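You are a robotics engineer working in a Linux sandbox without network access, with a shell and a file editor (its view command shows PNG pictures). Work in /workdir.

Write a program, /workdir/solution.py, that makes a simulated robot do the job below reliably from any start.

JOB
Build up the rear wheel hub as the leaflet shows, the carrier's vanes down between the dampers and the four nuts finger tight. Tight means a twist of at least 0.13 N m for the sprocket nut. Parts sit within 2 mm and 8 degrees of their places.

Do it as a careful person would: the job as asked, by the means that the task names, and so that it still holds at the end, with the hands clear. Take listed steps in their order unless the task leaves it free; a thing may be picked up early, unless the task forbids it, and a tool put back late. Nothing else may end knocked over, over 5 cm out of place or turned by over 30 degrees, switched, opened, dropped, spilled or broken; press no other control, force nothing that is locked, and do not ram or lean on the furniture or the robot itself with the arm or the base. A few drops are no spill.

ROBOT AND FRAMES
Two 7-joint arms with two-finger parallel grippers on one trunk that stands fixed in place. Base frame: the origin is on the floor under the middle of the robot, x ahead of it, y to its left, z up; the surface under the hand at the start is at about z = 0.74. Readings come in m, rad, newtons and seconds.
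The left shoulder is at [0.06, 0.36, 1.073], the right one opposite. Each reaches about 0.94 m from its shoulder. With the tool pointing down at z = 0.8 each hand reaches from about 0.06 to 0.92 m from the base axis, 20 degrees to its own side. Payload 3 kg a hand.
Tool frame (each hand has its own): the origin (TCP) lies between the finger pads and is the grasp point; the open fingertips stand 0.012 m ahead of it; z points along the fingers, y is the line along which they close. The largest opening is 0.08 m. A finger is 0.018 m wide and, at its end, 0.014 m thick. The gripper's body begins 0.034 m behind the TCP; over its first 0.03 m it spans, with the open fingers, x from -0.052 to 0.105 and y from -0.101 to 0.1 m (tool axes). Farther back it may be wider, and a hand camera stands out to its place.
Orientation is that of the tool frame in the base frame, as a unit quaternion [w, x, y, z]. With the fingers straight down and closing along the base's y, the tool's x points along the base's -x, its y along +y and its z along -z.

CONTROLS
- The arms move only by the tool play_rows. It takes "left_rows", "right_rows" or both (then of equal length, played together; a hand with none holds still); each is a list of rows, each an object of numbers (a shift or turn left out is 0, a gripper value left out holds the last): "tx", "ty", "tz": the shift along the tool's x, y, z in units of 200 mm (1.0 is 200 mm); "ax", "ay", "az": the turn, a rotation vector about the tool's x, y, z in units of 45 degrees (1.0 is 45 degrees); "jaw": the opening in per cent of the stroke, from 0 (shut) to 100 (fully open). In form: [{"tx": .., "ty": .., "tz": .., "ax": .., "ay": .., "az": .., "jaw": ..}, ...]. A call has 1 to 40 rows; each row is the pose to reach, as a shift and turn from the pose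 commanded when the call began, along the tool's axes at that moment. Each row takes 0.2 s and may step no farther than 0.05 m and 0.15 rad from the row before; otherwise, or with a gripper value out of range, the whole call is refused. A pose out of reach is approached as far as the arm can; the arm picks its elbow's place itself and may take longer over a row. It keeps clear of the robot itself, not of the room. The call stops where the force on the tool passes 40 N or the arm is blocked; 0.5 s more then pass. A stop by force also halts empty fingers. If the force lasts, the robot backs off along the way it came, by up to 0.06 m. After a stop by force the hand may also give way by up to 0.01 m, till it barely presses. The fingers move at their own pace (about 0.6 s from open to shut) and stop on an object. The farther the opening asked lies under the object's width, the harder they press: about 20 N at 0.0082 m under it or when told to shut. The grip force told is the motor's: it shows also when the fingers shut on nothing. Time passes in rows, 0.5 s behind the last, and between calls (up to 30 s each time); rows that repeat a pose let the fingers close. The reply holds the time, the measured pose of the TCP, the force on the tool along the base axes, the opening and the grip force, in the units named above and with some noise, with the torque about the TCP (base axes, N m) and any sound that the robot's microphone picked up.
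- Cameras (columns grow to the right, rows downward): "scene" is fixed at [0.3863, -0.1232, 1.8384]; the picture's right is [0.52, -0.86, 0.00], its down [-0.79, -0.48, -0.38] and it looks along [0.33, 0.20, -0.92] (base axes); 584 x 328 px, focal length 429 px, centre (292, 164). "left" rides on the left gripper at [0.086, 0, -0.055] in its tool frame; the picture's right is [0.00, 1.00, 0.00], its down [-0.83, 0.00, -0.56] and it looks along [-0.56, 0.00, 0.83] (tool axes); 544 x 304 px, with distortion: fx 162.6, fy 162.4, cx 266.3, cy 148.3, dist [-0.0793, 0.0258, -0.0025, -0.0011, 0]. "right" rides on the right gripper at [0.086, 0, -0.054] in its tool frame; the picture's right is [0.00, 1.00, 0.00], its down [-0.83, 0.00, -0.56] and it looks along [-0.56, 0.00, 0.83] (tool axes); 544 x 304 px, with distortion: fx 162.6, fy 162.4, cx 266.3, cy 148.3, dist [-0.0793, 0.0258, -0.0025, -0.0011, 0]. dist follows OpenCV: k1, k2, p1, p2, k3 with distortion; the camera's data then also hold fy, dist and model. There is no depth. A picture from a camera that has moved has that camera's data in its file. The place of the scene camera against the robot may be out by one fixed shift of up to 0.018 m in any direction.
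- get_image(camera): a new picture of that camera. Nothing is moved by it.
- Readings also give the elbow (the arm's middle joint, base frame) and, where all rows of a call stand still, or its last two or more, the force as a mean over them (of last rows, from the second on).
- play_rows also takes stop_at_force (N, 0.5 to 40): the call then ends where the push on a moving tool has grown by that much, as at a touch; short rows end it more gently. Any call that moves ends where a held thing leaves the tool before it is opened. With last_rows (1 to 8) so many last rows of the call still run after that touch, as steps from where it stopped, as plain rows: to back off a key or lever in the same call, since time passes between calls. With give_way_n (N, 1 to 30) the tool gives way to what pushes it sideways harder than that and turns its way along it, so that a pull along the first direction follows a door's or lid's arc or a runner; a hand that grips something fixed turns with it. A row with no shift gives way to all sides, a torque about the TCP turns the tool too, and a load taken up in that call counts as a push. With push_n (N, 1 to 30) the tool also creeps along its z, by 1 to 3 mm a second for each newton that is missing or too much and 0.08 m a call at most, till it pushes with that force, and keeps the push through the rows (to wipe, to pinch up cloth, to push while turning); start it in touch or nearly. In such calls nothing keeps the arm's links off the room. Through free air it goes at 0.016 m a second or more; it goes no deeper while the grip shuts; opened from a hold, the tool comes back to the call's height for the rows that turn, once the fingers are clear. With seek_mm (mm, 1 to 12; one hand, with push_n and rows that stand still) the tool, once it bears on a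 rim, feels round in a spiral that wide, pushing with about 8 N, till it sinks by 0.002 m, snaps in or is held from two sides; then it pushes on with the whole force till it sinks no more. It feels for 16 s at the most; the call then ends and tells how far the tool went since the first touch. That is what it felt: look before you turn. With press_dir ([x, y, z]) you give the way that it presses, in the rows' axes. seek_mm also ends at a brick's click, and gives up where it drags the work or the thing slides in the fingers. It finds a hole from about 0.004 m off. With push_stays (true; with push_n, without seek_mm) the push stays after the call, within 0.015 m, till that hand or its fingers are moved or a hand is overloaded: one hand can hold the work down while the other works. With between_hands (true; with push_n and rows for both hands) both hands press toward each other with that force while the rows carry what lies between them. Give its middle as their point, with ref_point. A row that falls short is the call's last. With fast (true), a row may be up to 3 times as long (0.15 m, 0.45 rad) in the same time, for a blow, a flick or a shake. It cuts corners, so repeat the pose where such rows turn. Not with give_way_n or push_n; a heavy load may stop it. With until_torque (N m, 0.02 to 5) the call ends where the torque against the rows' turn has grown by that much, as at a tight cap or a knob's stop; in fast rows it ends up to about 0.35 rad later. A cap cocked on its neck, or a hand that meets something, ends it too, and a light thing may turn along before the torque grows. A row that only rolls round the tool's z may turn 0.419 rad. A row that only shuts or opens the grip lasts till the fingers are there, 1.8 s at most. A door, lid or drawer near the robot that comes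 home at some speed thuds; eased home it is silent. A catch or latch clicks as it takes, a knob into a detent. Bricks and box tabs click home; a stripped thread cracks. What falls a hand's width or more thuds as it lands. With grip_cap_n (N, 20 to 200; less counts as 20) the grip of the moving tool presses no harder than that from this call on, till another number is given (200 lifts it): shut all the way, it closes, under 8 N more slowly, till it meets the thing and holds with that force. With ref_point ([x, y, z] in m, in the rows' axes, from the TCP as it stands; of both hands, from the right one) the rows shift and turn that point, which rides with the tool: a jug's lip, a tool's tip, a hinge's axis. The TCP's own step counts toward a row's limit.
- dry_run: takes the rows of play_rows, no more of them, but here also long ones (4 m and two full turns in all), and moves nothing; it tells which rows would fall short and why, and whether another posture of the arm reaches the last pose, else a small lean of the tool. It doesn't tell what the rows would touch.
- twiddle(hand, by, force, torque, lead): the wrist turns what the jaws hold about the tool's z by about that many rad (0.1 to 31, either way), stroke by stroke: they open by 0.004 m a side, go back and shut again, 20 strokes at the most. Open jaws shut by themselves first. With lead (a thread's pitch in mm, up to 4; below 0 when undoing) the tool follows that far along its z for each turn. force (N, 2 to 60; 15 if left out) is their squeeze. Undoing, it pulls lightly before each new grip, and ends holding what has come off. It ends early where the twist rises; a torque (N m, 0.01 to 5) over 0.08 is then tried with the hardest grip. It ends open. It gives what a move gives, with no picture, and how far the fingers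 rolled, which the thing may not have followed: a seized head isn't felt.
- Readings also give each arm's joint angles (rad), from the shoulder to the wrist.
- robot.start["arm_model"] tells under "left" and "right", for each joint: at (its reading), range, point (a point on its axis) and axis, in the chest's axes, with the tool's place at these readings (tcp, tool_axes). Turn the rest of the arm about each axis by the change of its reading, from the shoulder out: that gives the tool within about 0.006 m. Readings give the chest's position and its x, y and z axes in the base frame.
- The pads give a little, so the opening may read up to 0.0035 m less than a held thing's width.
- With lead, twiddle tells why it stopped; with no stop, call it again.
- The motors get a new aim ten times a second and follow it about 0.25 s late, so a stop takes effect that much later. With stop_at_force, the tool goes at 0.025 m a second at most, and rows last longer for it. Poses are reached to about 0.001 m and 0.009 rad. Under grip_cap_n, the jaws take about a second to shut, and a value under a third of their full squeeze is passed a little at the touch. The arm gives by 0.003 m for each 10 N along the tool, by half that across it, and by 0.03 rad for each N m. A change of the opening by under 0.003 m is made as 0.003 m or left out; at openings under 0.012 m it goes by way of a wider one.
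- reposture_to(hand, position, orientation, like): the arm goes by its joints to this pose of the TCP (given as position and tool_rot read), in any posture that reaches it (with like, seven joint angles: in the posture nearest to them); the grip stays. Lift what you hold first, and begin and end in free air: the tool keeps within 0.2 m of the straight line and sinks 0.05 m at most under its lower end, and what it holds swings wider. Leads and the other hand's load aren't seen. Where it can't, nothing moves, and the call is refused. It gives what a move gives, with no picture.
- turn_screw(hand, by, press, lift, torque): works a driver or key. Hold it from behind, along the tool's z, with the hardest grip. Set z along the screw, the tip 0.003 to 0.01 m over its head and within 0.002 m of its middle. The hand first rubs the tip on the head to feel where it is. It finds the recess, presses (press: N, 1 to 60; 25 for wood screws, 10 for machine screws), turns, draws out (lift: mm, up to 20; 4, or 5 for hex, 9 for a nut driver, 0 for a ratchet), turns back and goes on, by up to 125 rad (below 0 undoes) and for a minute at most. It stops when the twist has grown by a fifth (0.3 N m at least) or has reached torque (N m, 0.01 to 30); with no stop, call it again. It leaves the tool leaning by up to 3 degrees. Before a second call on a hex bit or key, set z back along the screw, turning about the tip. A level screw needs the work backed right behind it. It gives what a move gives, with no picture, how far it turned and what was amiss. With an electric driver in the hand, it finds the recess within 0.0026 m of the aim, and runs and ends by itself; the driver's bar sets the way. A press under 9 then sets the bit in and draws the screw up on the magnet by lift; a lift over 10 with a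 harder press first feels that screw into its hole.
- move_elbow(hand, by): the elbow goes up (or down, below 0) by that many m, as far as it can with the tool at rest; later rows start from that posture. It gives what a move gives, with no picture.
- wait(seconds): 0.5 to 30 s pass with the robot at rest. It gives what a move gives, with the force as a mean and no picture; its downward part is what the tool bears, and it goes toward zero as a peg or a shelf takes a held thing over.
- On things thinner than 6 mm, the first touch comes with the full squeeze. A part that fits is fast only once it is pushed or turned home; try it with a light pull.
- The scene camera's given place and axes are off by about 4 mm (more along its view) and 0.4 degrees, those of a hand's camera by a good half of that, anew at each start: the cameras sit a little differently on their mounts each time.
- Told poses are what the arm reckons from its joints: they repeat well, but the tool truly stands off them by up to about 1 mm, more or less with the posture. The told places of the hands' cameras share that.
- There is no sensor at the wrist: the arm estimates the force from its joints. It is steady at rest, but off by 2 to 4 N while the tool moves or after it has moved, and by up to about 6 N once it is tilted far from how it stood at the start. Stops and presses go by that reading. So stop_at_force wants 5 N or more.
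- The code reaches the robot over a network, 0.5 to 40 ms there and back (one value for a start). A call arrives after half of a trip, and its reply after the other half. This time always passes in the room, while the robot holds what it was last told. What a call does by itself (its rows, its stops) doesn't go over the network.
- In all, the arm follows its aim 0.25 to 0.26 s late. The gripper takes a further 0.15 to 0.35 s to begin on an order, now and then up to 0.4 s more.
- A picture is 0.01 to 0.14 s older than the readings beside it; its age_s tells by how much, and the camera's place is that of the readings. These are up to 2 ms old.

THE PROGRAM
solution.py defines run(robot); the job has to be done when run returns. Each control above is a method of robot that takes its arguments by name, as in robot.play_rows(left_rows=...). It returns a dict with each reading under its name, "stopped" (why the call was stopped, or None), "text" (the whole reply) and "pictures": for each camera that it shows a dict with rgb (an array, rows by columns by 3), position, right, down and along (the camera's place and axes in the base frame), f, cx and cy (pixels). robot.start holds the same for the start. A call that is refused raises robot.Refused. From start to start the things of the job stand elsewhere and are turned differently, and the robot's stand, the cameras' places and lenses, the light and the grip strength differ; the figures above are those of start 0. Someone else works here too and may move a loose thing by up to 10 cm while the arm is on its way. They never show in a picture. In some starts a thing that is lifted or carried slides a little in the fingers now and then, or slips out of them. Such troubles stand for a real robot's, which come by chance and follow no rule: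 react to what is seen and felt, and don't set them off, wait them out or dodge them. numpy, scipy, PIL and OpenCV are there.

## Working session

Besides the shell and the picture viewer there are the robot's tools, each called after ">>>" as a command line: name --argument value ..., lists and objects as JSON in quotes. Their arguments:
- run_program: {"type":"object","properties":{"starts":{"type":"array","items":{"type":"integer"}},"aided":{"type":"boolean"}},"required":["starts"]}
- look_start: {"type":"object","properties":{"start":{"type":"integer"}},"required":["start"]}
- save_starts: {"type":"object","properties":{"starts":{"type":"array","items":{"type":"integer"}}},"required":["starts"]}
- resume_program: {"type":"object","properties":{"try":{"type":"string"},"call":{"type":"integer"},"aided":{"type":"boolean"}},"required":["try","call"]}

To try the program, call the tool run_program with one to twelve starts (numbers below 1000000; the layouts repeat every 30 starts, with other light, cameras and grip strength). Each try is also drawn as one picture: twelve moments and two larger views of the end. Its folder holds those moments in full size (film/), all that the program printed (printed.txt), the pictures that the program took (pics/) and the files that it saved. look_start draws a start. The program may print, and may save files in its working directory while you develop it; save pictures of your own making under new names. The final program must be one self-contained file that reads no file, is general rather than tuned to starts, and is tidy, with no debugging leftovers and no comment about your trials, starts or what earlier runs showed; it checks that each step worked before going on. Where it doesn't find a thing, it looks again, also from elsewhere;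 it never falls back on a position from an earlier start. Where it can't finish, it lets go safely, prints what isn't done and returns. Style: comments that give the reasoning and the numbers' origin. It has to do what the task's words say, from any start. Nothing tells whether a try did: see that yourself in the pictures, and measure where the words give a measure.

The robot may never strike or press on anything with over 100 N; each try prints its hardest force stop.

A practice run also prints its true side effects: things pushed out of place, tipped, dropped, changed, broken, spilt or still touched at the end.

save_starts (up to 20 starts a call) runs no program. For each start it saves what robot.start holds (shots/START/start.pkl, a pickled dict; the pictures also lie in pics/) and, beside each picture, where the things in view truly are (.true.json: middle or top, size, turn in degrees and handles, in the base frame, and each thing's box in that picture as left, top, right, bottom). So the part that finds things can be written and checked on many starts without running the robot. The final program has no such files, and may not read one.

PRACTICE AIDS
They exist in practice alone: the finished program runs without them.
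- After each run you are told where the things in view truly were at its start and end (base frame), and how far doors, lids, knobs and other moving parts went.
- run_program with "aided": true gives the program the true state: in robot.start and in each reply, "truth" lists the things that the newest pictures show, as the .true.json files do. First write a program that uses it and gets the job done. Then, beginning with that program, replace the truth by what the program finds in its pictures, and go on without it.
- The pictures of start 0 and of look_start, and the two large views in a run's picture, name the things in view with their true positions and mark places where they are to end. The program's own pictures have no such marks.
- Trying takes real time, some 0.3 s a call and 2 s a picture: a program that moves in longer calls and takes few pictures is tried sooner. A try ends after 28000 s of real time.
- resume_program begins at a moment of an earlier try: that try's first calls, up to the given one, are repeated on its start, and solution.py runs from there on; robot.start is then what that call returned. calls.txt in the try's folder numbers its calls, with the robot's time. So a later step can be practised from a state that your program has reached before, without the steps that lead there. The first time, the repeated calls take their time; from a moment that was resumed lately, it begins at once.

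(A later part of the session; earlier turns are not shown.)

```bash
cd /workdir; cat src/60_job.py
```

```text
# ---------------------------------------------------------------- the job

# The leaflet's steps, with the seats in the hub's frame. A pocket's middle lies 44 from the axle and a stud 54.1;
# the heights are those of each part's top, added up from the parts under it.
STUDS = [turn(z=90 * k) @ shift(x=54.1) for k in range(4)]
STEPS = [
    (BEARING, [shift(z=7.0)]),
    (DAMPER, [turn(z=side * angle) @ shift(44, 0, 8.9) for angle in (22.5, 67.5, 112.5, 157.5) for side in (1, -1)]),
    (CARRIER, [shift(z=16.5)]),
    (SPROCKET, [shift(z=22.5)]),
    (WASHER, [stud @ shift(z=25.7) for stud in STUDS]),
    (NUT, [stud @ shift(z=36.7) for stud in STUDS]),
    (COLLAR, [shift(z=50.7)]),
]
LOOKOUT = HUB_HEIGHT + 95   # the TCP over the table, where the empty fingers pass 20 over the axle
SPOTS = [(x, y) for x in (650, 800) for y in (-450, -270, -90, 90, 270, 450)]   # from these the whole bench is seen
PITCH = 1.5                 # of the studs' thread
TIGHT = 0.16                # N m: a quarter more than the job asks of a nut
RESTING = (5, 5, 1, 0.3, 0.3, 5)    # the slack of a fit for a part that stands level at a known height


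class Setback(Exception):
    """An attempt went wrong in a way that another one may mend."""


class Stuck(Exception):
    """The job can't go on."""


@dataclass(eq=False)
class Part:
    """A loose part, as it was last seen."""
    shape: Shape
    pose: np.ndarray
    share: float = 1.0      # of its edges that were found
    misses: int = 0         # how often the hand has gone for it
    blocked: tuple = ()     # the hand's yaws at which the fingers met something or got no hold
    laid: bool = False      # whether the hand has put it there


@dataclass(eq=False)
class Plan:
    """How to take a part: the strain of it, the arm, the tool's pose on the part, and the openings before and after."""
    cost: float
    part: Part
    arm: Arm = None
    grasp: np.ndarray = None
    wide: float = None
    width: float = None


class Job:
    def __init__(self, robot):
        self.arms = [Arm(robot, 'left'), Arm(robot, 'right')]
        self.arm = None         # the one at work; the other waits at its side
        self.hub = None
        self.fitted = [(HUB, np.eye(4))]
        self.loose = []
        self.trays = []         # about where their middles are
        self.hints = {}         # for each kind of part, where one was last
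        self.decoys = []        # (shape, position) where something else has passed for such a part
        self.vacant = []        # (shape, pose) where parts stood, and one can be put down
        self.stray = None       # a part that has gone astray, with the place where it was lost
        self.load = None        # the part in the hand, with the place it came from
        self.held = None        # ... its pose in the tool's frame
        self.width = None       # ... and the opening with which it was taken
        self.jolts = 0          # how often the arm's own force limit has stopped it

    # ------------------------------------------------------------ moving

    def move(self, *targets, **options):
        stopped = self.arm.go(*targets, **options)
        if stopped:
            raise Setback(stopped)

    def travel(self, target, jaw=None):
        """The empty hand goes straight up, across over everything, and straight down. The jaws change on the way across."""
        height = self.arm.table + LOOKOUT + (self.stray.shape.radius if self.stray else 0)
        if self.arm.aim[2, 3] < height - 5:
            self.move(at_least(self.arm.aim, height), rest=0)
        over = at_least(target, height)
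        self.move(over, over, target, jaw=jaw)

    def headroom(self, tool, opening, posts, margin=10):
        """How far the tool has to rise for the hand and its load to pass over these posts, and over any unseen damper."""
        points = np.pad(carry(tool, hand_outline(opening)), ((0, 0), (0, 1)))
        if self.load:
            points = np.vstack([points, np.r_[self.load.shape.foot(tool @ self.held), self.load.shape.radius]])
        over = np.linalg.norm(points[:, None, :2] - posts[:, :2], axis=-1) < posts[:, 2] + points[:, 3:] + 9
        tops = np.where(over, posts[:, 3], 0).max(1).clip(self.arm.table + DAMPER.depth)
        return (tops + margin - points[:, 2]).max()

    def route(self, start, end, vias):
        """Poses that turn the wrist at the start, and then skim over everything to the end."""
        arm, posts = self.arm, np.array(self.posts(but=self.load))
        corners = [shift(z=end[2, 3] - start[2, 3]) @ start]
        for place in (start[:2, 3], *vias):
            swing = arm.bearing_to(place) - arm.bearing_to(end[:2, 3])
            corners.append(arm.within_reach(upright((*place, end[2, 3]), swing) @ shift(*-end[:3, 3]) @ end, 712))
        poses = corners[:1] + [pose for leg in zip(corners, corners[1:] + [end]) for pose in arm.path(*leg, 32)]
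        # There is one rise and one fall, a step early and a step late, since the arm cuts corners.
        needs = maximum_filter([pose[2, 3] + self.headroom(pose, arm.opening, posts) for pose in poses], 3)
        heights = np.minimum(np.maximum.accumulate(needs), np.maximum.accumulate(needs[::-1])[::-1])
        return [shift(z=height - pose[2, 3]) @ pose for pose, height in zip(poses, heights)]

    def bring(self, target):
        """Carries the load low, round the axle and away from the table's edge, so that a slip does little harm."""
        inward = apart(target, self.hub) < apart(self.arm.aim, self.hub)
        far, near = (self.arm.aim, target) if inward else (target, self.arm.aim)
        x, y, _ = near[:3, 3] - self.hub[:3, 3]
        ring = [point for point in circle(53, 12, self.hub[:2, 3], math.degrees(math.atan2(y, x)))]
        arcs = [[ring[side * k] for k in range(count, 0, -1)] for side in (1, -1) for count in range(1, 6)]
        risk = lambda poses: sum((pose[2, 3] - TABLE) ** 2 * (1 + max(0.0, BENCH[0] + 70 - pose[0, 3]) / 20) for pose in poses)
        poses = min((self.route(far, near, vias) for vias in [[], *arcs]), key=risk)
        self.move(*poses[::1 if inward else -1], target)

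    def park(self):
        self.travel(tool_at((600, 480 * self.arm.sign, 950), 0), STROKE)
        self.arm.parked = True

    def use(self, arm):
        for other in self.arms:
            if other is not arm and not other.parked:
                self.arm = other
                self.park()
        self.arm, arm.parked = arm, False

    def nearer_arm(self, position):
        return self.arms[0] if position[1] > 0 else self.arms[1]

    def lower(self, target, pace=3.0):
        """Goes down till it touches something. Returns how far short of the target it is."""
        for _ in range(2):      # the force reading also jumps by itself; a true touch comes again
            stopped = self.arm.go(target, pace=pace, stop_at_force=7)
            short = self.arm.tool[2, 3] - target[2, 3]
            if not stopped or short < 1.5:
                break
        return short

    def feel(self, position, yaw, opening, clear):
        """The height of what the fingertips meet, coming down from clear over this position."""
        self.move(tool_at(position + (TIP + clear) * UP, yaw), jaw=opening, rest=3)
        self.lower(tool_at(position + (TIP - clear) * UP, yaw), 2)
        return self.arm.tool[2, 3] - TIP

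    # ------------------------------------------------------------ looking

    def look_from(self, place, yaw=0):
        self.use(self.nearer_arm(place))
        self.travel(self.arm.within_reach(tool_at((*place, self.arm.table + LOOKOUT), yaw)), STROKE)
        return self.arm.look()

    def free_seats(self, shape):
        seats = next(seats for kind, seats in STEPS if kind is shape)
        return [seat for seat in seats if not any(kind is shape and apart(seat, pose) < 5 for kind, pose in self.fitted)]

    def known(self, shape):
        return [part for part in self.loose if part.shape is shape]

    def unseen(self, shape):
        """Whether fewer loose parts of this kind are known than there must be."""
        return len(self.known(shape)) < len(self.free_seats(shape))

    def letdowns(self, shape, position):
        """How often such a part has been expected here in vain."""
        return sum(kind is shape and math.dist(position[:2], place[:2]) < 8 for kind, place in self.decoys)

    def survey(self, near, shapes):
        """Notes the loose parts of these kinds that stand level about this place."""
        view = self.look_from((np.clip(near[0] - 20, 620, 790), np.clip(near[1], -500, 500)))
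        bulk = [carry_solid(self.hub, block(circle(HUB.radius, 16), -HUB_HEIGHT, 0))]
        for shape in sorted(shapes, key=lambda shape: -shape.radius):
            # Details of a larger part can pass for a small one. Only the sprocket has room under it.
            taken = [(self.hub, 90)] + [(part.pose, part.shape.radius + 4) for part in self.loose
                                        if shape.radius + 2 < part.shape.radius < SPROCKET.radius]
            allowed = lambda p: (all(math.dist(p[:2], pose[:2, 3]) > room for pose, room in taken)
                                 and not view.hidden(p[None], bulk)[0] and not self.letdowns(shape, p))
            for pose, share in find(shape, view, self.arm.table + shape.tops[0], len(self.free_seats(shape)) + 1, allowed):
                same = [part for part in self.known(shape) if apart(part.pose, pose) < max(shape.radius, 15)]
                if not same:
                    self.loose.append(Part(shape, pose, share))
                elif share > same[0].share:
                    same[0].pose, same[0].share = pose, share

    def candidates(self, shape):
        """The likeliest loose parts of this kind."""
        if not self.known(shape):
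            self.survey(self.hints[shape], [shape])
        if not self.known(shape):
            self.stray = Part(shape, upright((*self.hints[shape], self.arm.table + shape.depth)))
            raise Setback(f'no {shape.name} is in sight')
        promise = lambda part: part.share - 0.15 * part.misses - math.dist(part.pose[:2, 3], self.hints[shape]) / 1000
        return sorted(self.known(shape), key=promise)[-len(self.free_seats(shape)):]

    def face(self):
        """The uppermost large part of the hub, by which it is located, with all that hides it; and that part's seat."""
        shape, seat = [(shape, seat) for shape, seat in self.fitted if shape.large][-1]
        return replace(shape, solids=[solid for other, pose in self.fitted for solid in other.solids_at(inverse(seat) @ pose)]), seat

    def see_hub(self, view):
        """Corrects the hub's pose by a picture. Tells whether it is about where it was."""
        shape, seat = self.face()
        height = self.arm.table + HUB_HEIGHT
        poses = turned(shape, levelled(self.hub, height) @ seat, 1)
        load = self.load.shape.solids_at(view.tool @ self.held) if self.load else []
        pose = identify(shape, poses, [view], 6, (5, 5, 0.3, 0.3, 0.3, 5), load)
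        if pose is not None:
            self.hub = levelled(pose @ inverse(seat), height)
        return pose is not None

    def find_hub(self):
        shape, seat = self.face()
        last = upright((BENCH[1] - 200, 0, 0)) if self.hub is None else self.hub
        for yaw in (0, 50, -50):
            for place in [last[:2, 3] - (20, 0), *sorted(SPOTS, key=lambda spot: math.dist(spot, last[:2, 3]))]:
                view = self.look_from(place, yaw)
                for pose, _ in find(shape, view, self.arm.table + HUB_HEIGHT + seat[2, 3], 1, lambda p: True, yaw_of(last @ seat)):
                    self.hub = pose @ inverse(seat)
                    return
        raise Stuck('the hub is not to be found')

    def check_hub(self, yaw=None):
        """Looks at the hub with the empty hand from right over it, where errors of the arm are those of the placing."""
        arm = self.arm
        for _ in range(3):
            self.use(arm)
            position = levelled(self.hub, arm.table + LOOKOUT)[:3, 3]
            self.travel(arm.within_reach(tool_at(position, arm.bearing_to(position) if yaw is None else yaw)), STROKE)
            view = arm.look()
            if self.see_hub(view):
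                return view
            self.find_hub()
        raise Stuck('the hub is not seen clearly')

    # ------------------------------------------------------------ setting up

    def calibrate(self, position, turns):
        """Learns the camera's mount from views of the hub with the hand turned by these angles."""
        arm, views = self.arm, []
        for angle in turns:
            self.travel(tool_at(position, arm.bearing_to(position) + arm.sign * angle), STROKE)
            views.append(arm.look())
        hub = fit_mount(arm, views, self.hub)
        if hub is None:
            raise Setback('the hub is not where it was')
        # An eighth of a turn swaps the tall ribs and the low ones, which a single view may confuse.
        fits = [refine(HUB, hub @ turn(z=angle), views, RESTING) for angle in (0, 45)]
        self.hub = levelled(max(fits, key=lambda fit: fit[1])[0])

    def drag(self, goal):
        """Shuts the fingers on the hub and slides it over the table to this place."""
        arm, way = self.arm, np.r_[goal - self.hub[:2, 3], 0]
        jaw = arm.opening
        arm.set_jaw(0)
        if not 2 < arm.opening < jaw - 4:
            raise Setback('the fingers missed the hub')
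        lag = 7 * unit(way)     # the arm gives by this much under the pull
        start = arm.aim
        self.move(shift(*lag) @ start, shift(*way + lag) @ start, shift(*way) @ start, pace=2.5, free=False)
        arm.set_jaw(jaw)
        self.hub = shift(*way) @ self.hub
        self.find_hub()

    def pull_hub(self):
        """The hub stands too far out for an upright hand, so it is drawn nearer by one of its ribs.

        At the goal its foot is still on the table, and the left hand reaches the farthest stud.
        """
        goal = np.array([638.0, np.clip(self.hub[1, 3], -108, 108)])
        if abs(goal - self.hub[:2, 3]).max() < 14:
            return True
        self.use(self.nearer_arm(self.hub[:3, 3]))
        arm = self.arm
        self.calibrate(levelled(self.hub, arm.table + LOOKOUT)[:3, 3] - 80 * heading(arm.bearing_to(self.hub[:3, 3])), (60, 0, -60))
        # The fingertips go into the pockets on both sides of the rib. The lean keeps the palm off the axle.
        grasp = upright(self.hub[:3, 3], wrapped(yaw_of(self.hub), 90)) @ tool_at((-46, 0, 0), 0, 20)
        self.travel(shift(z=30) @ grasp, 14)
        self.lower(shift(z=-12) @ grasp, 2)
        self.move(shift(z=1) @ arm.aim, free=False)     # leaning on the hub would brake it
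        self.drag(goal)
        return False

    def gauge(self, arm):
        """Calibrates an arm's camera all round the hub, and its heights by touching the hub's rim."""
        self.use(arm)
        self.calibrate(levelled(self.hub, arm.table + LOOKOUT)[:3, 3], (90, 0, -90, -180))
< truncated lines 289-504 >
            start, first, goal = (self.over(seat, height, handling.nearer + spread) for height in heights)
            self.move(start, pace=10)
            arm.home_in(start, 0.4, 3)
            if self.lower(first, 2) > 1.8 and attempt and shape is not WASHER:
                arm.press(12, 1.0, seek_mm=3)
            if arm.tool[2, 3] - first[2, 3] < 1.8:
                # A large part goes in unseen, so it has to be felt landing.
                beyond = (handling.release + 5) * shape.large
                short = self.lower(shift(z=-beyond) @ goal) - beyond if first[2, 3] - goal[2, 3] > 1 else 0.0
                if beyond and short < 2.5 - beyond:
                    raise Setback(f'the hub is not under the {shape.name}')
                if short < 1.8:
                    return
            self.check_grip()
            clear = self.over(seat, handling.entry + 8)
            self.move(at_least(arm.aim, clear[2, 3]), clear, pace=10)
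        raise Setback(f'the {shape.name} does not go in')

    def spin(self, angle, sink=0.0, **options):
        """Rolls the hand. Tells whether the twist has stopped it."""
        rows = math.ceil(abs(angle) / 23.5)     # a row may roll by 24 degrees
        poses = [self.arm.aim @ shift(z=sink * k / rows) @ turn(z=angle * k / rows) for k in range(1, rows + 1)]
        stopped = self.arm.play(poses, **options)
        if stopped and 'torque' not in stopped:
            raise Setback(stopped)
        return bool(stopped)

    def screw(self, seat, height):
        """Runs the nut down by half turns, till it stays put and the fingers ride over its corners.

        That takes the grip (about 20 N) times the nut's side (9.8 mm): 0.2 N m, and more with friction.
        The twist that the wrist tells is too noisy to go by alone, but one more stroke has to confirm it.
        """
        arm, stays_put = self.arm, False
        self.move(self.over(seat, height - 0.8), free=False)
        flats, grasp = arm.opening, tool_at(HANDLING[NUT].grips[0][0], tool_yaw(inverse(self.held)))
        for _ in range(22):     # 13 half turns take it down
            tight = False
            if stays_put:
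                tight, stays_put = self.spin(180, until_torque=TIGHT), False
            else:
                # Toward the end the opening is read at two angles 30 degrees apart, one of which is near a corner.
                for angle in (150, 30) if height < 3 else (180,):
                    self.spin(angle, PITCH * angle / 360)
                    stays_put |= arm.opening > flats + 1.2
            arm.set_jaw(25)
            if tight:       # the twist may have moved the hub, and the fingers with it
                self.hub = shift(*(arm.tool - self.hub @ seat)[:2, 3]) @ self.hub
                return
            self.spin(-180)
            arm.correct_aim()
            height = max(height - PITCH / 2, 0.0)
            self.move(self.hub @ seat @ shift(z=height) @ grasp, rest=0)
            arm.set_jaw(0)
        raise Setback('the nut does not get tight')

    def verify(self, shape, seat):
        """Feels for the part's top, which also presses it home. The bearing is out of the fingers' reach and is looked at."""
        handling, yaw = HANDLING[shape], tool_yaw(self.arm.aim)
        if handling.probe:
            opening, level = handling.probe
            top = (self.hub @ seat)[:3, 3] + level * UP
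            self.move(tool_at(top + (TIP + 12) * UP, yaw), pace=10, rest=0)
            error = self.feel(top, yaw, opening, 12) - top[2]
            if error > 2:
                self.arm.press(25, 1.0)
                error = self.feel(top, yaw, opening, 12) - top[2]
        else:
            view = self.check_hub()
            poses = [self.hub @ seat @ shift(z=z) for z in range(0, 61, 4)]
            pose = identify(shape, poses, [view], 2, (0.5, 0.5, 5, 1, 1, 1), HUB.solids_at(self.hub))
            error = -math.inf if pose is None else pose[2, 3] - poses[0][2, 3]
        if abs(error) > 2:
            raise Setback(f'the {shape.name} is not in its seat')
        self.fitted.append((shape, seat))
        self.stray = None

    def fit(self, shape, seat):
        self.fetch(shape, seat)
        seat = self.seating(self.arm, shape, self.held, seat)[1]
        self.insert(seat)
        origin = self.load.pose
        self.load, self.stray = None, Part(shape, self.hub @ seat)      # till it is found to sit there
        if shape is NUT:
            self.screw(seat, HANDLING[NUT].release)
        else:
            self.arm.set_jaw(self.width + 11)
        self.verify(shape, seat)
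        if shape is WASHER:     # its empty peg can pass for one
            self.decoys.append((shape, origin[:3, 3]))

    # ------------------------------------------------------------ mishaps

    def look_around(self, shape, place):
        """Pictures of this place from four sides, from as near as a stray part of this kind lets the hand come."""
        self.use(self.nearer_arm(place))
        arm, posts, views = self.arm, np.array(self.posts()), []
        for angle in (90, 0, -90, -180):
            tool = arm.within_reach(tool_at((*place[:2], TABLE), arm.bearing_to(place) + arm.sign * angle))
            self.travel(arm.within_reach(shift(z=self.headroom(tool, STROKE, posts, 15 + 1.2 * shape.radius)) @ tool), STROKE)
            views.append(arm.look())
        return views

    def locate(self, shape, place, merit):
        """The best fit of a stray part of this kind within 100 of this place."""
        views, fits = self.look_around(shape, place), [(upright((*place[:2], self.arm.table)), 0.0)]
        # What has been nudged meanwhile is put right first, so that it isn't taken for the stray.
        if math.dist(self.hub[:2, 3], place[:2]) < HUB.radius and not shape.large:
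            self.see_hub(views[1])
        for part in self.known(shape):
            if math.dist(part.pose[:2, 3], place[:2]) < 150:
                pose = identify(shape, [part.pose], views, 12, RESTING)
                part.pose = part.pose if pose is None else levelled(pose)
        near = [(kind, pose) for kind, pose in self.standing() if math.dist(pose[:2, 3], place[:2]) < 170 + kind.radius]
        others = [solid for kind, pose in near for solid in kind.solids_at(pose)] + [np.r_[UP, self.arm.table][None]]
        bulk = [carry_solid(self.hub, block(circle(HUB.radius - 8, 12), -23, 0))]
        posts, tray, plain = self.posts(), self.arm.table + 12, shape.sure + 0.1

        def possible(middle):
            """It has to rest on something, and to be no part that is known."""
            under = [top for x, y, radius, top in posts if math.dist((x, y), middle[:2]) < radius + shape.radius / 2]
            return (middle[2] < max([tray, *under]) + min(shape.radius, 40)
                    and all(kind.large or math.dist(middle, kind.middle(pose)) > 0.7 * kind.radius for kind, pose in near))

        # What is lost right over a seat falls into it, or hangs on the way there.
        for seat in self.free_seats(shape):
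            if math.dist((self.hub @ seat)[:2, 3], place[:2]) < 15:
                poses = [self.hub @ seat @ shift(z=height) for height in np.linspace(0, HANDLING[shape].entry, 3)]
                fits += [match_tumbled(shape, shape.middle(pose), views, others, [pose]) for pose in poses]
        # Next to its like, a part only stands out once their edges are left aside.
        for pictures in (views, [view.without(near) for view in views]):
            for middle in list(filter(possible, leads(shape, pictures, place, (tray - 12 + shape.depth / 2, tray + 135), bulk)))[:5]:
                if max(map(merit, fits)) < plain:
                    fits.append(match_tumbled(shape, middle, pictures, others))
        pose, share = max(fits, key=merit)
        middle = shape.middle(pose)
        if share > 0.3 and (share < plain or math.dist(middle[:2], place[:2]) > 25):      # it shows best from right over it
            return match_tumbled(shape, middle, self.look_around(shape, middle), others, [pose])
        return pose, share

    def track_down(self, part):
        """The pose of a stray part. It is sought where it was lost and then all over the bench; the longer that takes, the
        fainter a find will do. None, if all parts of its kind are known after all."""
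        shape, lost, fits = part.shape, part.shape.middle(part.pose)[:2], []
        merit = lambda fit: fit[1] - 0.05 * self.letdowns(shape, shape.middle(fit[0])) - math.dist(fit[0][:2, 3], lost) / 3000
        places = sorted([*SPOTS, *circle(40, 3, self.hub[:2, 3])], key=lambda spot: math.dist(spot, lost))
        for count, place in enumerate([lost, *places]):
            fits.append(self.locate(shape, place, merit))
            best = max(fits, key=merit)
            if merit(best) > max(0.3, min(0.5, shape.sure, part.share - 0.1) - 0.04 * count):
                part.share = best[1]
                return best[0]
            if not self.unseen(shape):
                return None
        raise Stuck(f'the {shape.name} is not to be found')

    def make_room(self, part):
        """Slides the hub, by its axle, away from a part that lies too near it for the hand."""
        goals = [goal for goal in circle(35, 24, self.hub[:2, 3])       # it has to stay on the table and in both hands' reach
                 if goal[0] > BENCH[0] + 65 and all(math.dist(goal, arm.shoulder[:2]) < 752 for arm in self.arms)]
        room = lambda place: math.dist(place, part.pose[:2, 3])
        goal, now = max(goals, key=room, default=self.hub[:2, 3]), room(self.hub[:2, 3])
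        on_hub = part.shape.foot(part.pose)[2] > self.arm.table + 7 and now < 113      # its foot is 10 thick and 160 square
        if on_hub or not now + 10 < room(goal) < 190:
            raise Stuck(f'the {part.shape.name} lies where the hand cannot take it')
        self.use(self.nearer_arm(self.hub[:3, 3]))
        self.check_hub()
        self.travel(tool_at(self.hub[:3, 3] + (AXLE_TOP - 11) * UP, tool_yaw(self.arm.aim)), 34)
        self.drag(goal)

    def screw_on(self, seat, pose):
        """Goes on with a nut that is found on its stud; pulling at it would only drag the hub."""
        lying = inverse(self.hub @ seat) @ pose
        seat, height = seat @ turn(z=yaw_of(lying)), max(lying[2, 3], 0.0)
        self.held = inverse(HANDLING[NUT].grasps()[0][0])
        self.use(min(self.arms, key=lambda arm: self.seating(arm, NUT, self.held, seat)[0]))
        self.check_hub()
        seat = self.seating(self.arm, NUT, self.held, seat)[1]
        self.travel(self.over(seat, height + 20), 27)
        if self.lower(self.over(seat, height)) > 2:
            raise Setback('the fingers met something by the nut')
        self.arm.set_jaw(0)
        self.screw(seat, height)
        self.verify(NUT, seat)

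    def retrieve(self):
        """Finds the stray part, and makes it ready to be taken."""
        part, shape = self.stray, self.stray.shape
        pose = self.track_down(part)
        if pose is None:
            self.stray = None
            return
        part.pose, level = pose, lean_of(pose) < 8
        for seat in self.free_seats(shape):     # it may have fallen right into one
            miss = difference(pose, self.hub @ seat)
            if shape is NUT and lean_of(pose) < 20 and math.hypot(*miss[:2]) < 4 and miss[2] < HANDLING[NUT].release + 2:
                return self.screw_on(seat, pose)
            if level and abs(wrapped(miss[5], shape.period or 1)) < 8 and abs(miss[:3]).max() < 2:
                self.fitted.append((shape, seat))
                self.stray = None
                return
        if level and part.misses < 4 and any(abs(pose[2, 3] - self.arm.table - top) < 2.5 for top in shape.tops):
            self.loose.append(replace(part, pose=levelled(pose)))
            self.stray = None
            return
        plan = self.plan(part, HANDLING[shape].rough_grasps(shape, pose), lambda arm, held: self.parking(arm, part, held))
        if plan.cost == math.inf and part.share > shape.sure:
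            return self.make_room(part)
        self.decoys.append((shape, shape.middle(pose)))     # till the fingers have hold of it
        part.misses += 1
        if plan.cost == math.inf:
            raise Setback(f'what may be the {shape.name} is out of reach')
        self.use(plan.arm)
        self.travel(shift(z=30) @ pose @ plan.grasp, plan.wide)
        self.grip(plan, 6, 5)
        self.decoys.pop()
        self.stray = None
        self.stray = self.put_down()

    def let_go(self):
        """Puts down what the hand holds, and draws the hand up."""
        arm = self.arm
        try:
            if self.load and arm.opening > self.width - 3:
                self.loose.append(self.put_down())
        finally:
            if self.load:
                self.load, self.stray = None, Part(self.load.shape, arm.tool @ self.held)
            arm.set_jaw(arm.opening + 10)
            arm.go(at_least(arm.aim, arm.table + LOOKOUT))

    def persist(self, what, attempt, tries=40):
        """Repeats the attempt till it tells that all is done. After a setback things are put in order first."""
        upset = False
        for _ in range(tries):
            try:
                if upset:
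                    self.let_go()
                    if self.stray:
                        self.retrieve()
                    upset = bool(self.stray)
                    if not upset:
                        self.check_hub()
                elif attempt():
                    return
            except Setback as why:
                self.jolts += 'passed its limit' in str(why)
                if self.jolts > 8:
                    raise Stuck('something does not give, and is not to be forced') from why
                print(f'Trying again to {what}: {why}')
                upset = True
        raise Stuck(f'could not {what}')

    def fit_next(self, shape):
        """Fills one seat. Tells whether all of this kind are filled."""
        for seat in self.free_seats(shape)[:1]:
            self.fit(shape, seat)
        return not self.free_seats(shape)

    def build(self):
        self.set_up()
        for shape, _ in STEPS:
            self.persist(f'fit a {shape.name}', lambda: self.fit_next(shape))

    def finish(self):
        try:
            if self.load:
                self.let_go()
        finally:
            self.use(self.arm)
            self.park()


def run(robot):
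    job = Job(robot)
    try:
        job.build()
    except (Stuck, Setback, robot.Refused) as why:
        print('Stopped:', why)
    try:
        job.finish()
    except (Setback, robot.Refused) as why:
        print('The hands could not be cleared:', why)
    undone = [f'{len(job.free_seats(shape))} x {shape.name}' for shape, _ in STEPS if job.free_seats(shape)]
    print('Not fitted: ' + ', '.join(undone) if undone else 'The hub is built up and the nuts are tight.')
```

```bash
cd /workdir; sed -n 286,508p src/60_job.py
```

```text
        """Calibrates an arm's camera all round the hub, and its heights by touching the hub's rim."""
        self.use(arm)
        self.calibrate(levelled(self.hub, arm.table + LOOKOUT)[:3, 3], (90, 0, -90, -180))
        yaw = arm.bearing_to(self.hub[:3, 3])
        rim = self.hub[:3, 3] - 62 * heading(yaw)
        self.travel(tool_at(rim + 75 * UP, yaw), 0)
        felt = self.feel(rim, yaw, 0, 15)
        if abs(felt - self.hub[2, 3]) > 12:
            raise Setback('the rim is not where it was seen')
        arm.mount = shift(z=self.hub[2, 3] - felt) @ arm.mount
        arm.table, self.hub = felt - HUB_HEIGHT, levelled(self.hub, felt)
        return True

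    def set_up(self):
        self.find_hub()
        start = self.hub[1, 3]
        self.persist('bring the hub within reach', self.pull_hub)
        self.trays = [(740, start + 280 * arm.sign) for arm in self.arms]     # to either side of where the hub was
        self.hints = {shape: self.trays[shape not in (DAMPER, WASHER, NUT)] for shape in HANDLING}
        for arm, (x, y) in zip(self.arms, self.trays):
            self.persist('gauge the hub', lambda: self.gauge(arm))
            self.survey((x - 30, y), HANDLING)
            self.survey((x + 70, y), HANDLING)

    # ------------------------------------------------------------ taking a part

    def standing(self, but=None):
        """All that is known to stand about, as (shape, pose)."""
        return [(shape, self.hub @ seat) for shape, seat in self.fitted] + [(part.shape, part.pose) for part in self.loose if part is not but]

    def posts(self, but=None):
        return [post for shape, pose in self.standing(but) for post in shape.posts_at(pose)]

    def seating(self, arm, shape, held, seat):
        """The easiest of the ways in which a held part can sit in this seat: its strain, and the part's pose on the hub."""
        handling, axle = HANDLING[shape], self.posts()[:1] if shape is DAMPER else []

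        def cost(pose):
            tool = self.hub @ pose @ shift(z=handling.release) @ inverse(held)
            # A nut is turned clockwise by half a turn from there.
            return strain(arm, tool, handling.wide, axle) + (shape is NUT) * abs(arm.roll(tool) - 90) / 10
        return min(((cost(pose), pose) for pose in alike(shape, seat)), key=lambda option: option[0])

    def parking(self, arm, part, held):
        """The easiest way to stand a held part on a free spot: its strain, and the tool's pose there.

        A part that is held on its side is turned up as far as the hand can lean, and then falls on its face.
        """
        shape, posts, options = part.shape, self.posts(but=part), []
        # A large part needs its own place, and the sprocket's stand suits no other.
        spots = [(kind, pose) for kind, pose in self.vacant if (kind is shape or not shape.large and kind is not SPROCKET)
                 and all(math.dist(pose[:2, 3], post[:2]) > post[2] + 0.7 * shape.radius for post in posts)]
        # In the middle of a tray the fingers are clear of its rim and of the hub.
        spots.sort(key=lambda spot: apart(spot[1], part.pose) + 2 * min(math.dist(spot[1][:2, 3], tray) for tray in self.trays))
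        level = wrapped(math.degrees(math.atan2(-held[0, 2], -held[2, 2])) - 10, 180) + 10
        for lean in {np.clip(level, *limits) for limits in ((-10, 25), (-20, 35), (-40, 45))}:
            for rank, (kind, pose) in enumerate(spots[:2]):
                for yaw in range(0, 360, 15):
                    tool = tool_at((0, 0, 0), yaw_of(pose) + yaw, lean)
                    tool = shift(*kind.foot(pose) - shape.foot(tool @ held)) @ tool
                    askew = min(lean_of(tool @ held), 180 - lean_of(tool @ held))
                    options.append((strain(arm, tool, HANDLING[shape].wide, posts) + 3 * rank + askew / 3 + max(0.0, askew - 40), tool))
        return min(options, key=lambda option: option[0], default=(math.inf, None))

    def plan(self, part, grasps, goal):
        """The easiest way to take the part and put it down, of which goal(arm, held) tells the strain."""
        posts, options = self.posts(but=part), []
        for arm in self.arms:
            for grasp, width, against in grasps:
                tool = part.pose @ grasp
                # A part that gives trouble may lie in a tight place: the fingers then open less, and try other ways round.
                wide = width + 8 if part.misses % 3 == 2 else max(width + 12, HANDLING[part.shape].wide)
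                tried = sum(math.exp(-abs(wrapped(tool_yaw(tool) - yaw, 180)) / 15) for yaw in part.blocked)
                cost = strain(arm, tool, wide, posts) + against + 30 * tried + arm.stretch(tool) / 200
                options.append(Plan(cost, part, arm, grasp, wide, width))
        best = Plan(math.inf, part)
        for plan in sorted(options, key=lambda plan: plan.cost)[:120]:
            if plan.cost < best.cost:
                plan.cost += goal(plan.arm, inverse(plan.grasp))[0]
                best = min(best, plan, key=lambda plan: plan.cost)
        return best

    def examine(self, part, views, span, steps):
        """Fits the part to the near pictures, on whatever it may be lying."""
        shape, eye, fits = part.shape, views[0].pose[:3, 3], []
        for top in shape.tops:
            sight = part.pose[:3, 3] - eye
            pose = upright(eye + sight * (self.arm.table + top - eye[2]) / sight[2], yaw_of(part.pose))
            fits.append((*match(shape, turned(shape, pose, steps), views, span, RESTING), self.arm.table + top))
        pose, share, height = max(fits, key=lambda fit: fit[1])
        if share < shape.sure:
            self.loose.remove(part)
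            self.decoys.append((shape, part.pose[:3, 3]))
            self.survey(part.pose[:2, 3], [shape])
            if self.unseen(shape):
                self.stray = part
            raise Setback(f'the {shape.name} is not where it was')
        # Its height is better known from the table's than from the pictures, and settles its place along the line of sight.
        part.pose = levelled(refine(shape, levelled(pose, height), views, (5, 5, 0.3, 0.3, 0.3, 5))[0])

    def grip(self, plan, deeper, slack):
        """Lowers the fingers round the part and shuts them. The opening has to be within slack of the plan's."""
        part, arm, tool = plan.part, plan.arm, plan.part.pose @ plan.grasp
        name, blocked = part.shape.name, part.blocked
        part.blocked += (tool_yaw(tool),)
        # A tray's rim, or the table under a flat part, lets the fingertips down less far.
        short = self.lower(shift(z=-deeper) @ tool)
        if short - deeper > HANDLING[part.shape].spare:
            raise Setback(f'the fingers met something by the {name}')
        if short > 1.5:
            self.move(at_least(arm.aim, arm.tool[2, 3] + 0.5), free=False)
        self.move(arm.aim, jaw=0, rest=0)
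        if not max(plan.width - 1.5 - slack, 1) < arm.opening < plan.width + slack:
            raise Setback(f'the grip on the {name} is {arm.opening:.1f} wide')
        # The fingers centre the part between them; along the pads it stays where it was.
        miss = (inverse(arm.tool) @ tool)[:3, 3]
        part.blocked, self.hints[part.shape] = blocked, part.pose[:2, 3]
        self.load, self.held, self.width = part, shift(miss[0], 0, miss[2]) @ inverse(plan.grasp), arm.opening

    def take(self, plan):
        """Takes a part that stands level. Tells whether it was seen to sit in the fingers as planned."""
        part, arm, grasp = plan.part, plan.arm, plan.grasp
        part.misses += 1
        self.use(arm)
        # From a little beyond, the camera looks down more steeply, so an error in height tells less on the place.
        tool = part.pose @ grasp
        spots = [shift(*beyond * heading(tool_yaw(tool)) + over * UP) @ tool for beyond, over in ((40, 45), (20, 60), (0, 80))]
        self.travel(next((spot for spot in spots if strain(arm, spot, STROKE, self.posts()) < plan.cost + 3), spots[-1]), STROKE)
        views = [arm.look()]
        self.examine(part, views, 12, 2)
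        self.move(shift(z=25) @ part.pose @ grasp, jaw=plan.wide, rest=2)
        views.append(arm.look())
        self.examine(part, views, 3, 0)
        self.grip(plan, 0, 1.5)
        self.loose.remove(part)
        if part.shape is not WASHER:    # a washer would not lie level on its peg again
            self.vacant.append((part.shape, part.pose))
        seen = self.see_load(arm.look(), lifted=False)
        self.move(shift(z=20) @ arm.aim, pace=10, rest=0)
        return seen

    def put_down(self):
        """Stands the load on a free spot, and returns it."""
        part, arm = self.load, self.arm
        cost, tool = self.parking(arm, part, self.held)
        if cost == math.inf:
            tool = part.pose @ inverse(self.held)
        self.bring(shift(z=12) @ tool)
        self.lower(shift(z=-4) @ tool)
        self.load, pose = None, levelled(arm.tool @ self.held)
        arm.set_jaw(arm.opening + 12)
        return Part(part.shape, pose, laid=True)

    def fetch(self, shape, seat):
        """Takes a part so that it can go into the seat."""
        goal = lambda arm, held: self.seating(arm, shape, held, seat)
        # Those next to the hub go first, since it grows into the hand's way.
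        rank = lambda plan: plan.cost + 10 * plan.part.misses + min(apart(plan.part.pose, self.hub), 220) / 5
        plan = min((self.plan(part, HANDLING[shape].grasps(), goal) for part in self.candidates(shape)), key=rank)
        if plan.cost == math.inf or plan.part.misses > 3:
            self.loose.remove(plan.part)
            self.stray, plan.part.misses = plan.part, 6
            raise Setback(f'the {shape.name} lies awkwardly')
        if shape.large:     # it will hide most of the hub
            self.use(plan.arm)
            self.check_hub(tool_yaw(self.hub @ goal(plan.arm, inverse(plan.grasp))[1] @ plan.grasp))
        # A washer can hang aslant on its peg, and would then spring out of the fingers at the stud.
        if not self.take(plan) and shape is WASHER and not plan.part.laid:
            raise Setback('the washer is not level in the fingers')

    # ------------------------------------------------------------ fitting a part

    def check_grip(self):
        if abs(self.arm.opening - self.width) > 3:
            raise Setback(f'the {self.load.shape.name} has slipped')

    def see_load(self, view, lifted=True):
        """Corrects the part's pose in the hand by a picture. Tells whether it was made out there.

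        One picture can't tell a shift toward the camera from a drop. So the place along the pads is
        settled before the part is lifted, and what changes after that is taken for a slide downward.
        """
        self.check_grip()
        shape = self.load.shape
        frame = upright((view.tool @ self.held)[:3, 3], tool_yaw(view.tool))
        drops, level, down = (range(-2, 9), 0.05, 3) if lifted else ([0], 0.4, 0.3)
        spin = 2 if shape.large else 0.02       # the pads square a part with flat sides
        poses = [shift(z=-drop) @ inverse(frame) @ view.tool @ self.held for drop in drops]
        pose, share = match(shape, poses, [view.seen_from(frame)], 0, (level, level, down, 0.1, 0.3, spin))
        seen = share > 0.4      # a dark part may show too few of its edges between the dark fingers
        if seen:
            self.held = inverse(view.tool) @ frame @ pose
        return seen

    def over(self, seat, height, nearer=0.0):
        """The tool's pose that has the part this far over its seat, and so much nearer to the camera's side."""
        tool = self.hub @ seat @ shift(z=height) @ inverse(self.held)
        return shift(*-nearer * heading(tool_yaw(tool))) @ tool

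    def sight(self):
        """Looks at the part and at the hub under it. Tells whether the part was made out."""
        view = self.arm.look()
        seen = self.see_load(view)
        if not self.load.shape.large and not self.see_hub(view):
            raise Setback('the hub is not seen clearly')
        return seen

    def insert(self, seat):
        """Brings the part down to where it is let go."""
        arm, shape = self.arm, self.load.shape
        handling = HANDLING[shape]
        self.bring(self.over(seat, handling.entry + 8))
        # A picture tells least along its line of sight, so that is where further attempts are spread.
        for attempt, spread in enumerate((0.0, 0.7, -0.7)):
            # A washer that has met the stud's top may have tipped between the pads; under a firm push it would.
            if not self.sight() and attempt and shape is WASHER:
                raise Setback('the washer has tipped in the fingers')
            # Slowly while it finds its way on, then as fast as a guarded move goes.
            heights = handling.entry + 3, max(handling.entry - 8, handling.release), handling.release
            start, first, goal = (self.over(seat, height, handling.nearer + spread) for height in heights)
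            self.move(start, pace=10)
            arm.home_in(start, 0.4, 3)
            if self.lower(first, 2) > 1.8 and attempt and shape is not WASHER:
```

```bash
cd /workdir; cat src/50_grasp.py; cat dev/wash2.py; cat build.sh; ls exp
```

```text
# ---------------------------------------------------------------- grips

@dataclass(eq=False)
class Handling:
    """How a part is held and put in its seat. Heights count from where it is when seated."""
    grips: list         # (position, yaw) of the tool on the part, and the opening that this grip reads
    wide: float         # the opening with which the fingers go round it
    entry: float        # under this height it may meet the axle, a stud or its neighbours
    release: float      # it is let go here, where it is well guided and the hand is still clear
    probe: tuple        # the opening with which the fingertips then feel it, and how far over its top
    tilt: float = 35.0  # how far the hand may lean while it seats it
    spare: float = 3.5  # the grip still holds when the fingertips come to rest this much higher
    nearer: float = 0.0  # it goes in most readily this far on the camera's side of where the seat is seen

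    def grasps(self):
        """Poses of the tool on the part, each with its opening and with what is against it."""
        return [(tool_at(position, yaw, lean), width, 0.0) for position, yaw, width in self.grips for lean in np.arange(-self.tilt, self.tilt + 1, 5)]

    def rough_grasps(self, shape, pose):
        """The same for a part that lies anyhow. The fingers close on a level line, and square the part as they do."""
        lines = [((x, y, max(z - TIP, -shape.depth / 2)), heading(yaw + 90), width) for (x, y, z), yaw, width in self.grips]
        lines += [((0, 0, -shape.depth / 2), side * UP, shape.depth) for side in (1, -1)]
        outline = carry(pose, np.vstack([shape.edges[:, :3], shape.edges[:, :3] * (1, 1, -1) - shape.depth * UP]))
        grasps = []
        for tips, across, width in lines:
            tips, (x, y, z) = carry(pose, tips), pose[:3, :3] @ across
            skew, yaw = math.degrees(math.asin(min(abs(z), 1))), math.degrees(math.atan2(-x, y))
            if not shape.large:     # the fingers go round all of it
                reach = (outline - tips) @ heading(yaw + 90)
                tips, width = tips + heading(yaw + 90) * (reach.max() + reach.min()) / 2, max(width, np.ptp(reach))
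            if skew < (12 if shape.large else 35):
                grasps += [(inverse(pose) @ tool_at(tips, yaw, lean) @ shift(z=-TIP - short), width, skew / 3 + short)
                           for lean in range(-50, 41, 10) for short in np.arange(0, 6 + shape.depth / 4, 5)]
        return grasps


def all_round(height, width, step=15, start=0):
    return [((0, 0, height), yaw, width) for yaw in range(start, 360, step)]


HANDLING = {
    # The palm would meet the axle before the bearing is down, and the fingertips can't reach it there.
    BEARING: Handling(all_round(3, 34.3), 48, 68, 18, None, spare=6.5),
    # One pad lies on a slanting side and the other on the wide end's corner, so the wedge can't squirt out.
    # The grip by its ends is of no use next to the axle, but serves to move it aside.
    DAMPER: Handling([((6.9, -2.9 * side, 6), 22.5 * side + flip, 34.3) for side in (1, -1) for flip in (0, 180)]
                     + all_round(6, 27, 180, 90), 48, 24.5, 9, (0, 0), tilt=15, nearer=0.7),
    # These two are taken by the boss and through the windows, between the studs.
    CARRIER: Handling(all_round(15, 38.6, 90, 45), 58, 68.5, 0, (20, 20), tilt=10),
    SPROCKET: Handling(all_round(3, 59.7, 90, 45), 78, 44.5, 3, (48, 0), tilt=15),
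    WASHER: Handling(all_round(7, 21.1), 38, 15, 5.8, (14, 0), tilt=25),
    # A nut is screwed on by the wrist, so it has to sit square in the hand. It goes 3 onto the stud's plain tip.
    NUT: Handling(all_round(3.5, 16.5, 60), 33, 12.5, 9.2, (13.5, 0), tilt=0),
    COLLAR: Handling(all_round(3, 25.3), 40, 23.5, 10, (18, 0), spare=6.5),
}


def hand_outline(opening):
    """Points on the fingers, the palm and the camera, in the tool's frame."""
    fingers = [(x, side * (opening / 2 + y), z) for x in (-9, 0, 9) for side in (1, -1)
               for y, z in ((0, TIP), (14, TIP), (19, -12), (26, -34))]
    palm = [(x, y, z) for x, z in ((-32, -60), (-22, -34), (0, -34), (22, -34), (32, -60)) for y in range(-100, 101, 10)]
    bulge = [(x, y, -45) for x in (-42, -52) for y in range(-30, 31, 10)]
    camera = [(x, y, -33 if x < 70 else -40) for x in range(35, 106, 10) for y in range(-24, 25, 8)]
    return np.array(fingers + palm + bulge + camera, float)


def clearance(points, posts, table):
    """The least room between these points and upright cylinders (x, y, radius, top) or the leaflet."""
    posts = np.array(posts, float).reshape(-1, 4)
    beside = np.linalg.norm(points[:, None, :2] - posts[:, :2], axis=-1) - posts[:, 2]
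    from_posts = np.maximum(beside, points[:, 2:] - posts[:, 3]).min(initial=math.inf)
    from_leaflet = (BENCH[1] + 10 + 0.2 * (points[:, 2] - table) - points[:, 0]).min()      # it leans back
    return min(from_posts, from_leaflet)


def strain(arm, tool, opening, posts):
    """How awkward a pose of the hand is; infinite where it can't be had."""
    if abs(arm.roll(tool)) > 150 or arm.stretch(tool) > 712:
        return math.inf
    points = carry(tool, hand_outline(opening))
    # The trays' rims stand 17 high. The fingers feel their own way past them; the hand's body should keep over them.
    room, height = clearance(points, posts, arm.table), points[24:, 2].min() - arm.table
    if room < 0 or height < 4:
        return math.inf
    askew = abs(wrapped(tool_yaw(tool) - arm.bearing_to(tool[:3, 3])))
    cramped = max(0.0, 8 - room, 25 - height) + 20 * (height < 17)
    return askew / 90 + lean_of(tool @ DOWN) / 5 + max(0.0, arm.stretch(tool) - 695) / 3 + cramped


def alike(shape, pose):
    """All poses in which the part would sit in the same way."""
    return [pose @ turn(z=angle) for angle in np.arange(0, 360, shape.period or 15)]
import re, glob, pickle, numpy as np, sys
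for kind in 'washer nut collar damper bearing carrier sprocket'.split():
  R=[]
  for d in sorted(glob.glob('/workdir/runs/0[2-9][0-9]_start*')):
    if d.split('/')[-1][:3] not in sys.argv[1:]: continue
    try: S=pickle.load(open(d+'/states.pkl','rb'))
    except Exception: continue
    for blk in open(d+'/trace.txt').read().split('== fit ')[1:]:
        if not blk.startswith(kind) or 'sight' not in blk: continue
        call=int(re.search(r'call (\d+)',blk).group(1))
        side=re.search(r'\n  ([lr]) c[^\n]*\n look \d+ sight',blk).group(1); table=S[call]['arms'][side=='r'][1]
        ex=re.findall(r'%s examine \[(\d+, \d+)\] \[([^\]]*)\].* q ([\d.]+)'%kind,blk)
        if not ex: continue
        p=max(ex,key=lambda t:float(t[2]))
        b=blk.split('sight',1)[1].split('lower ->')[0]
        R.append((float(p[1].split()[2])-table, b.count('stop_at_force')>1))
  R=np.array(R)
  if len(R): print(kind,len(R),'z %.2f +- %.2f'%(np.median(R[:,0]),R[abs(R[:,0]-np.median(R[:,0]))<3,0].std()),'touched %d:'%R[:,1].sum(),np.sort(R[R[:,1]>0,0]).round(1))
#!/bin/bash
# build.sh [exp file]: solution.py = src (+ dev helpers + experiment)
cd /workdir
if [ -z "$1" ]; then cat src/*.py > solution.py; else cat src/*.py exp/dev.py "$1" > solution.py; fi
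python -m py_compile solution.py && wc -l solution.py
aslant.py
capped.py
dev.py
drops.py
e1.py
e10.py
e11.py
e2.py
e3.py
e4.py
e5.py
e6.py
e7.py
e8.py
e9.py
none.py
nutback.py
slips.py
twist.py
window.py
window2.py
```

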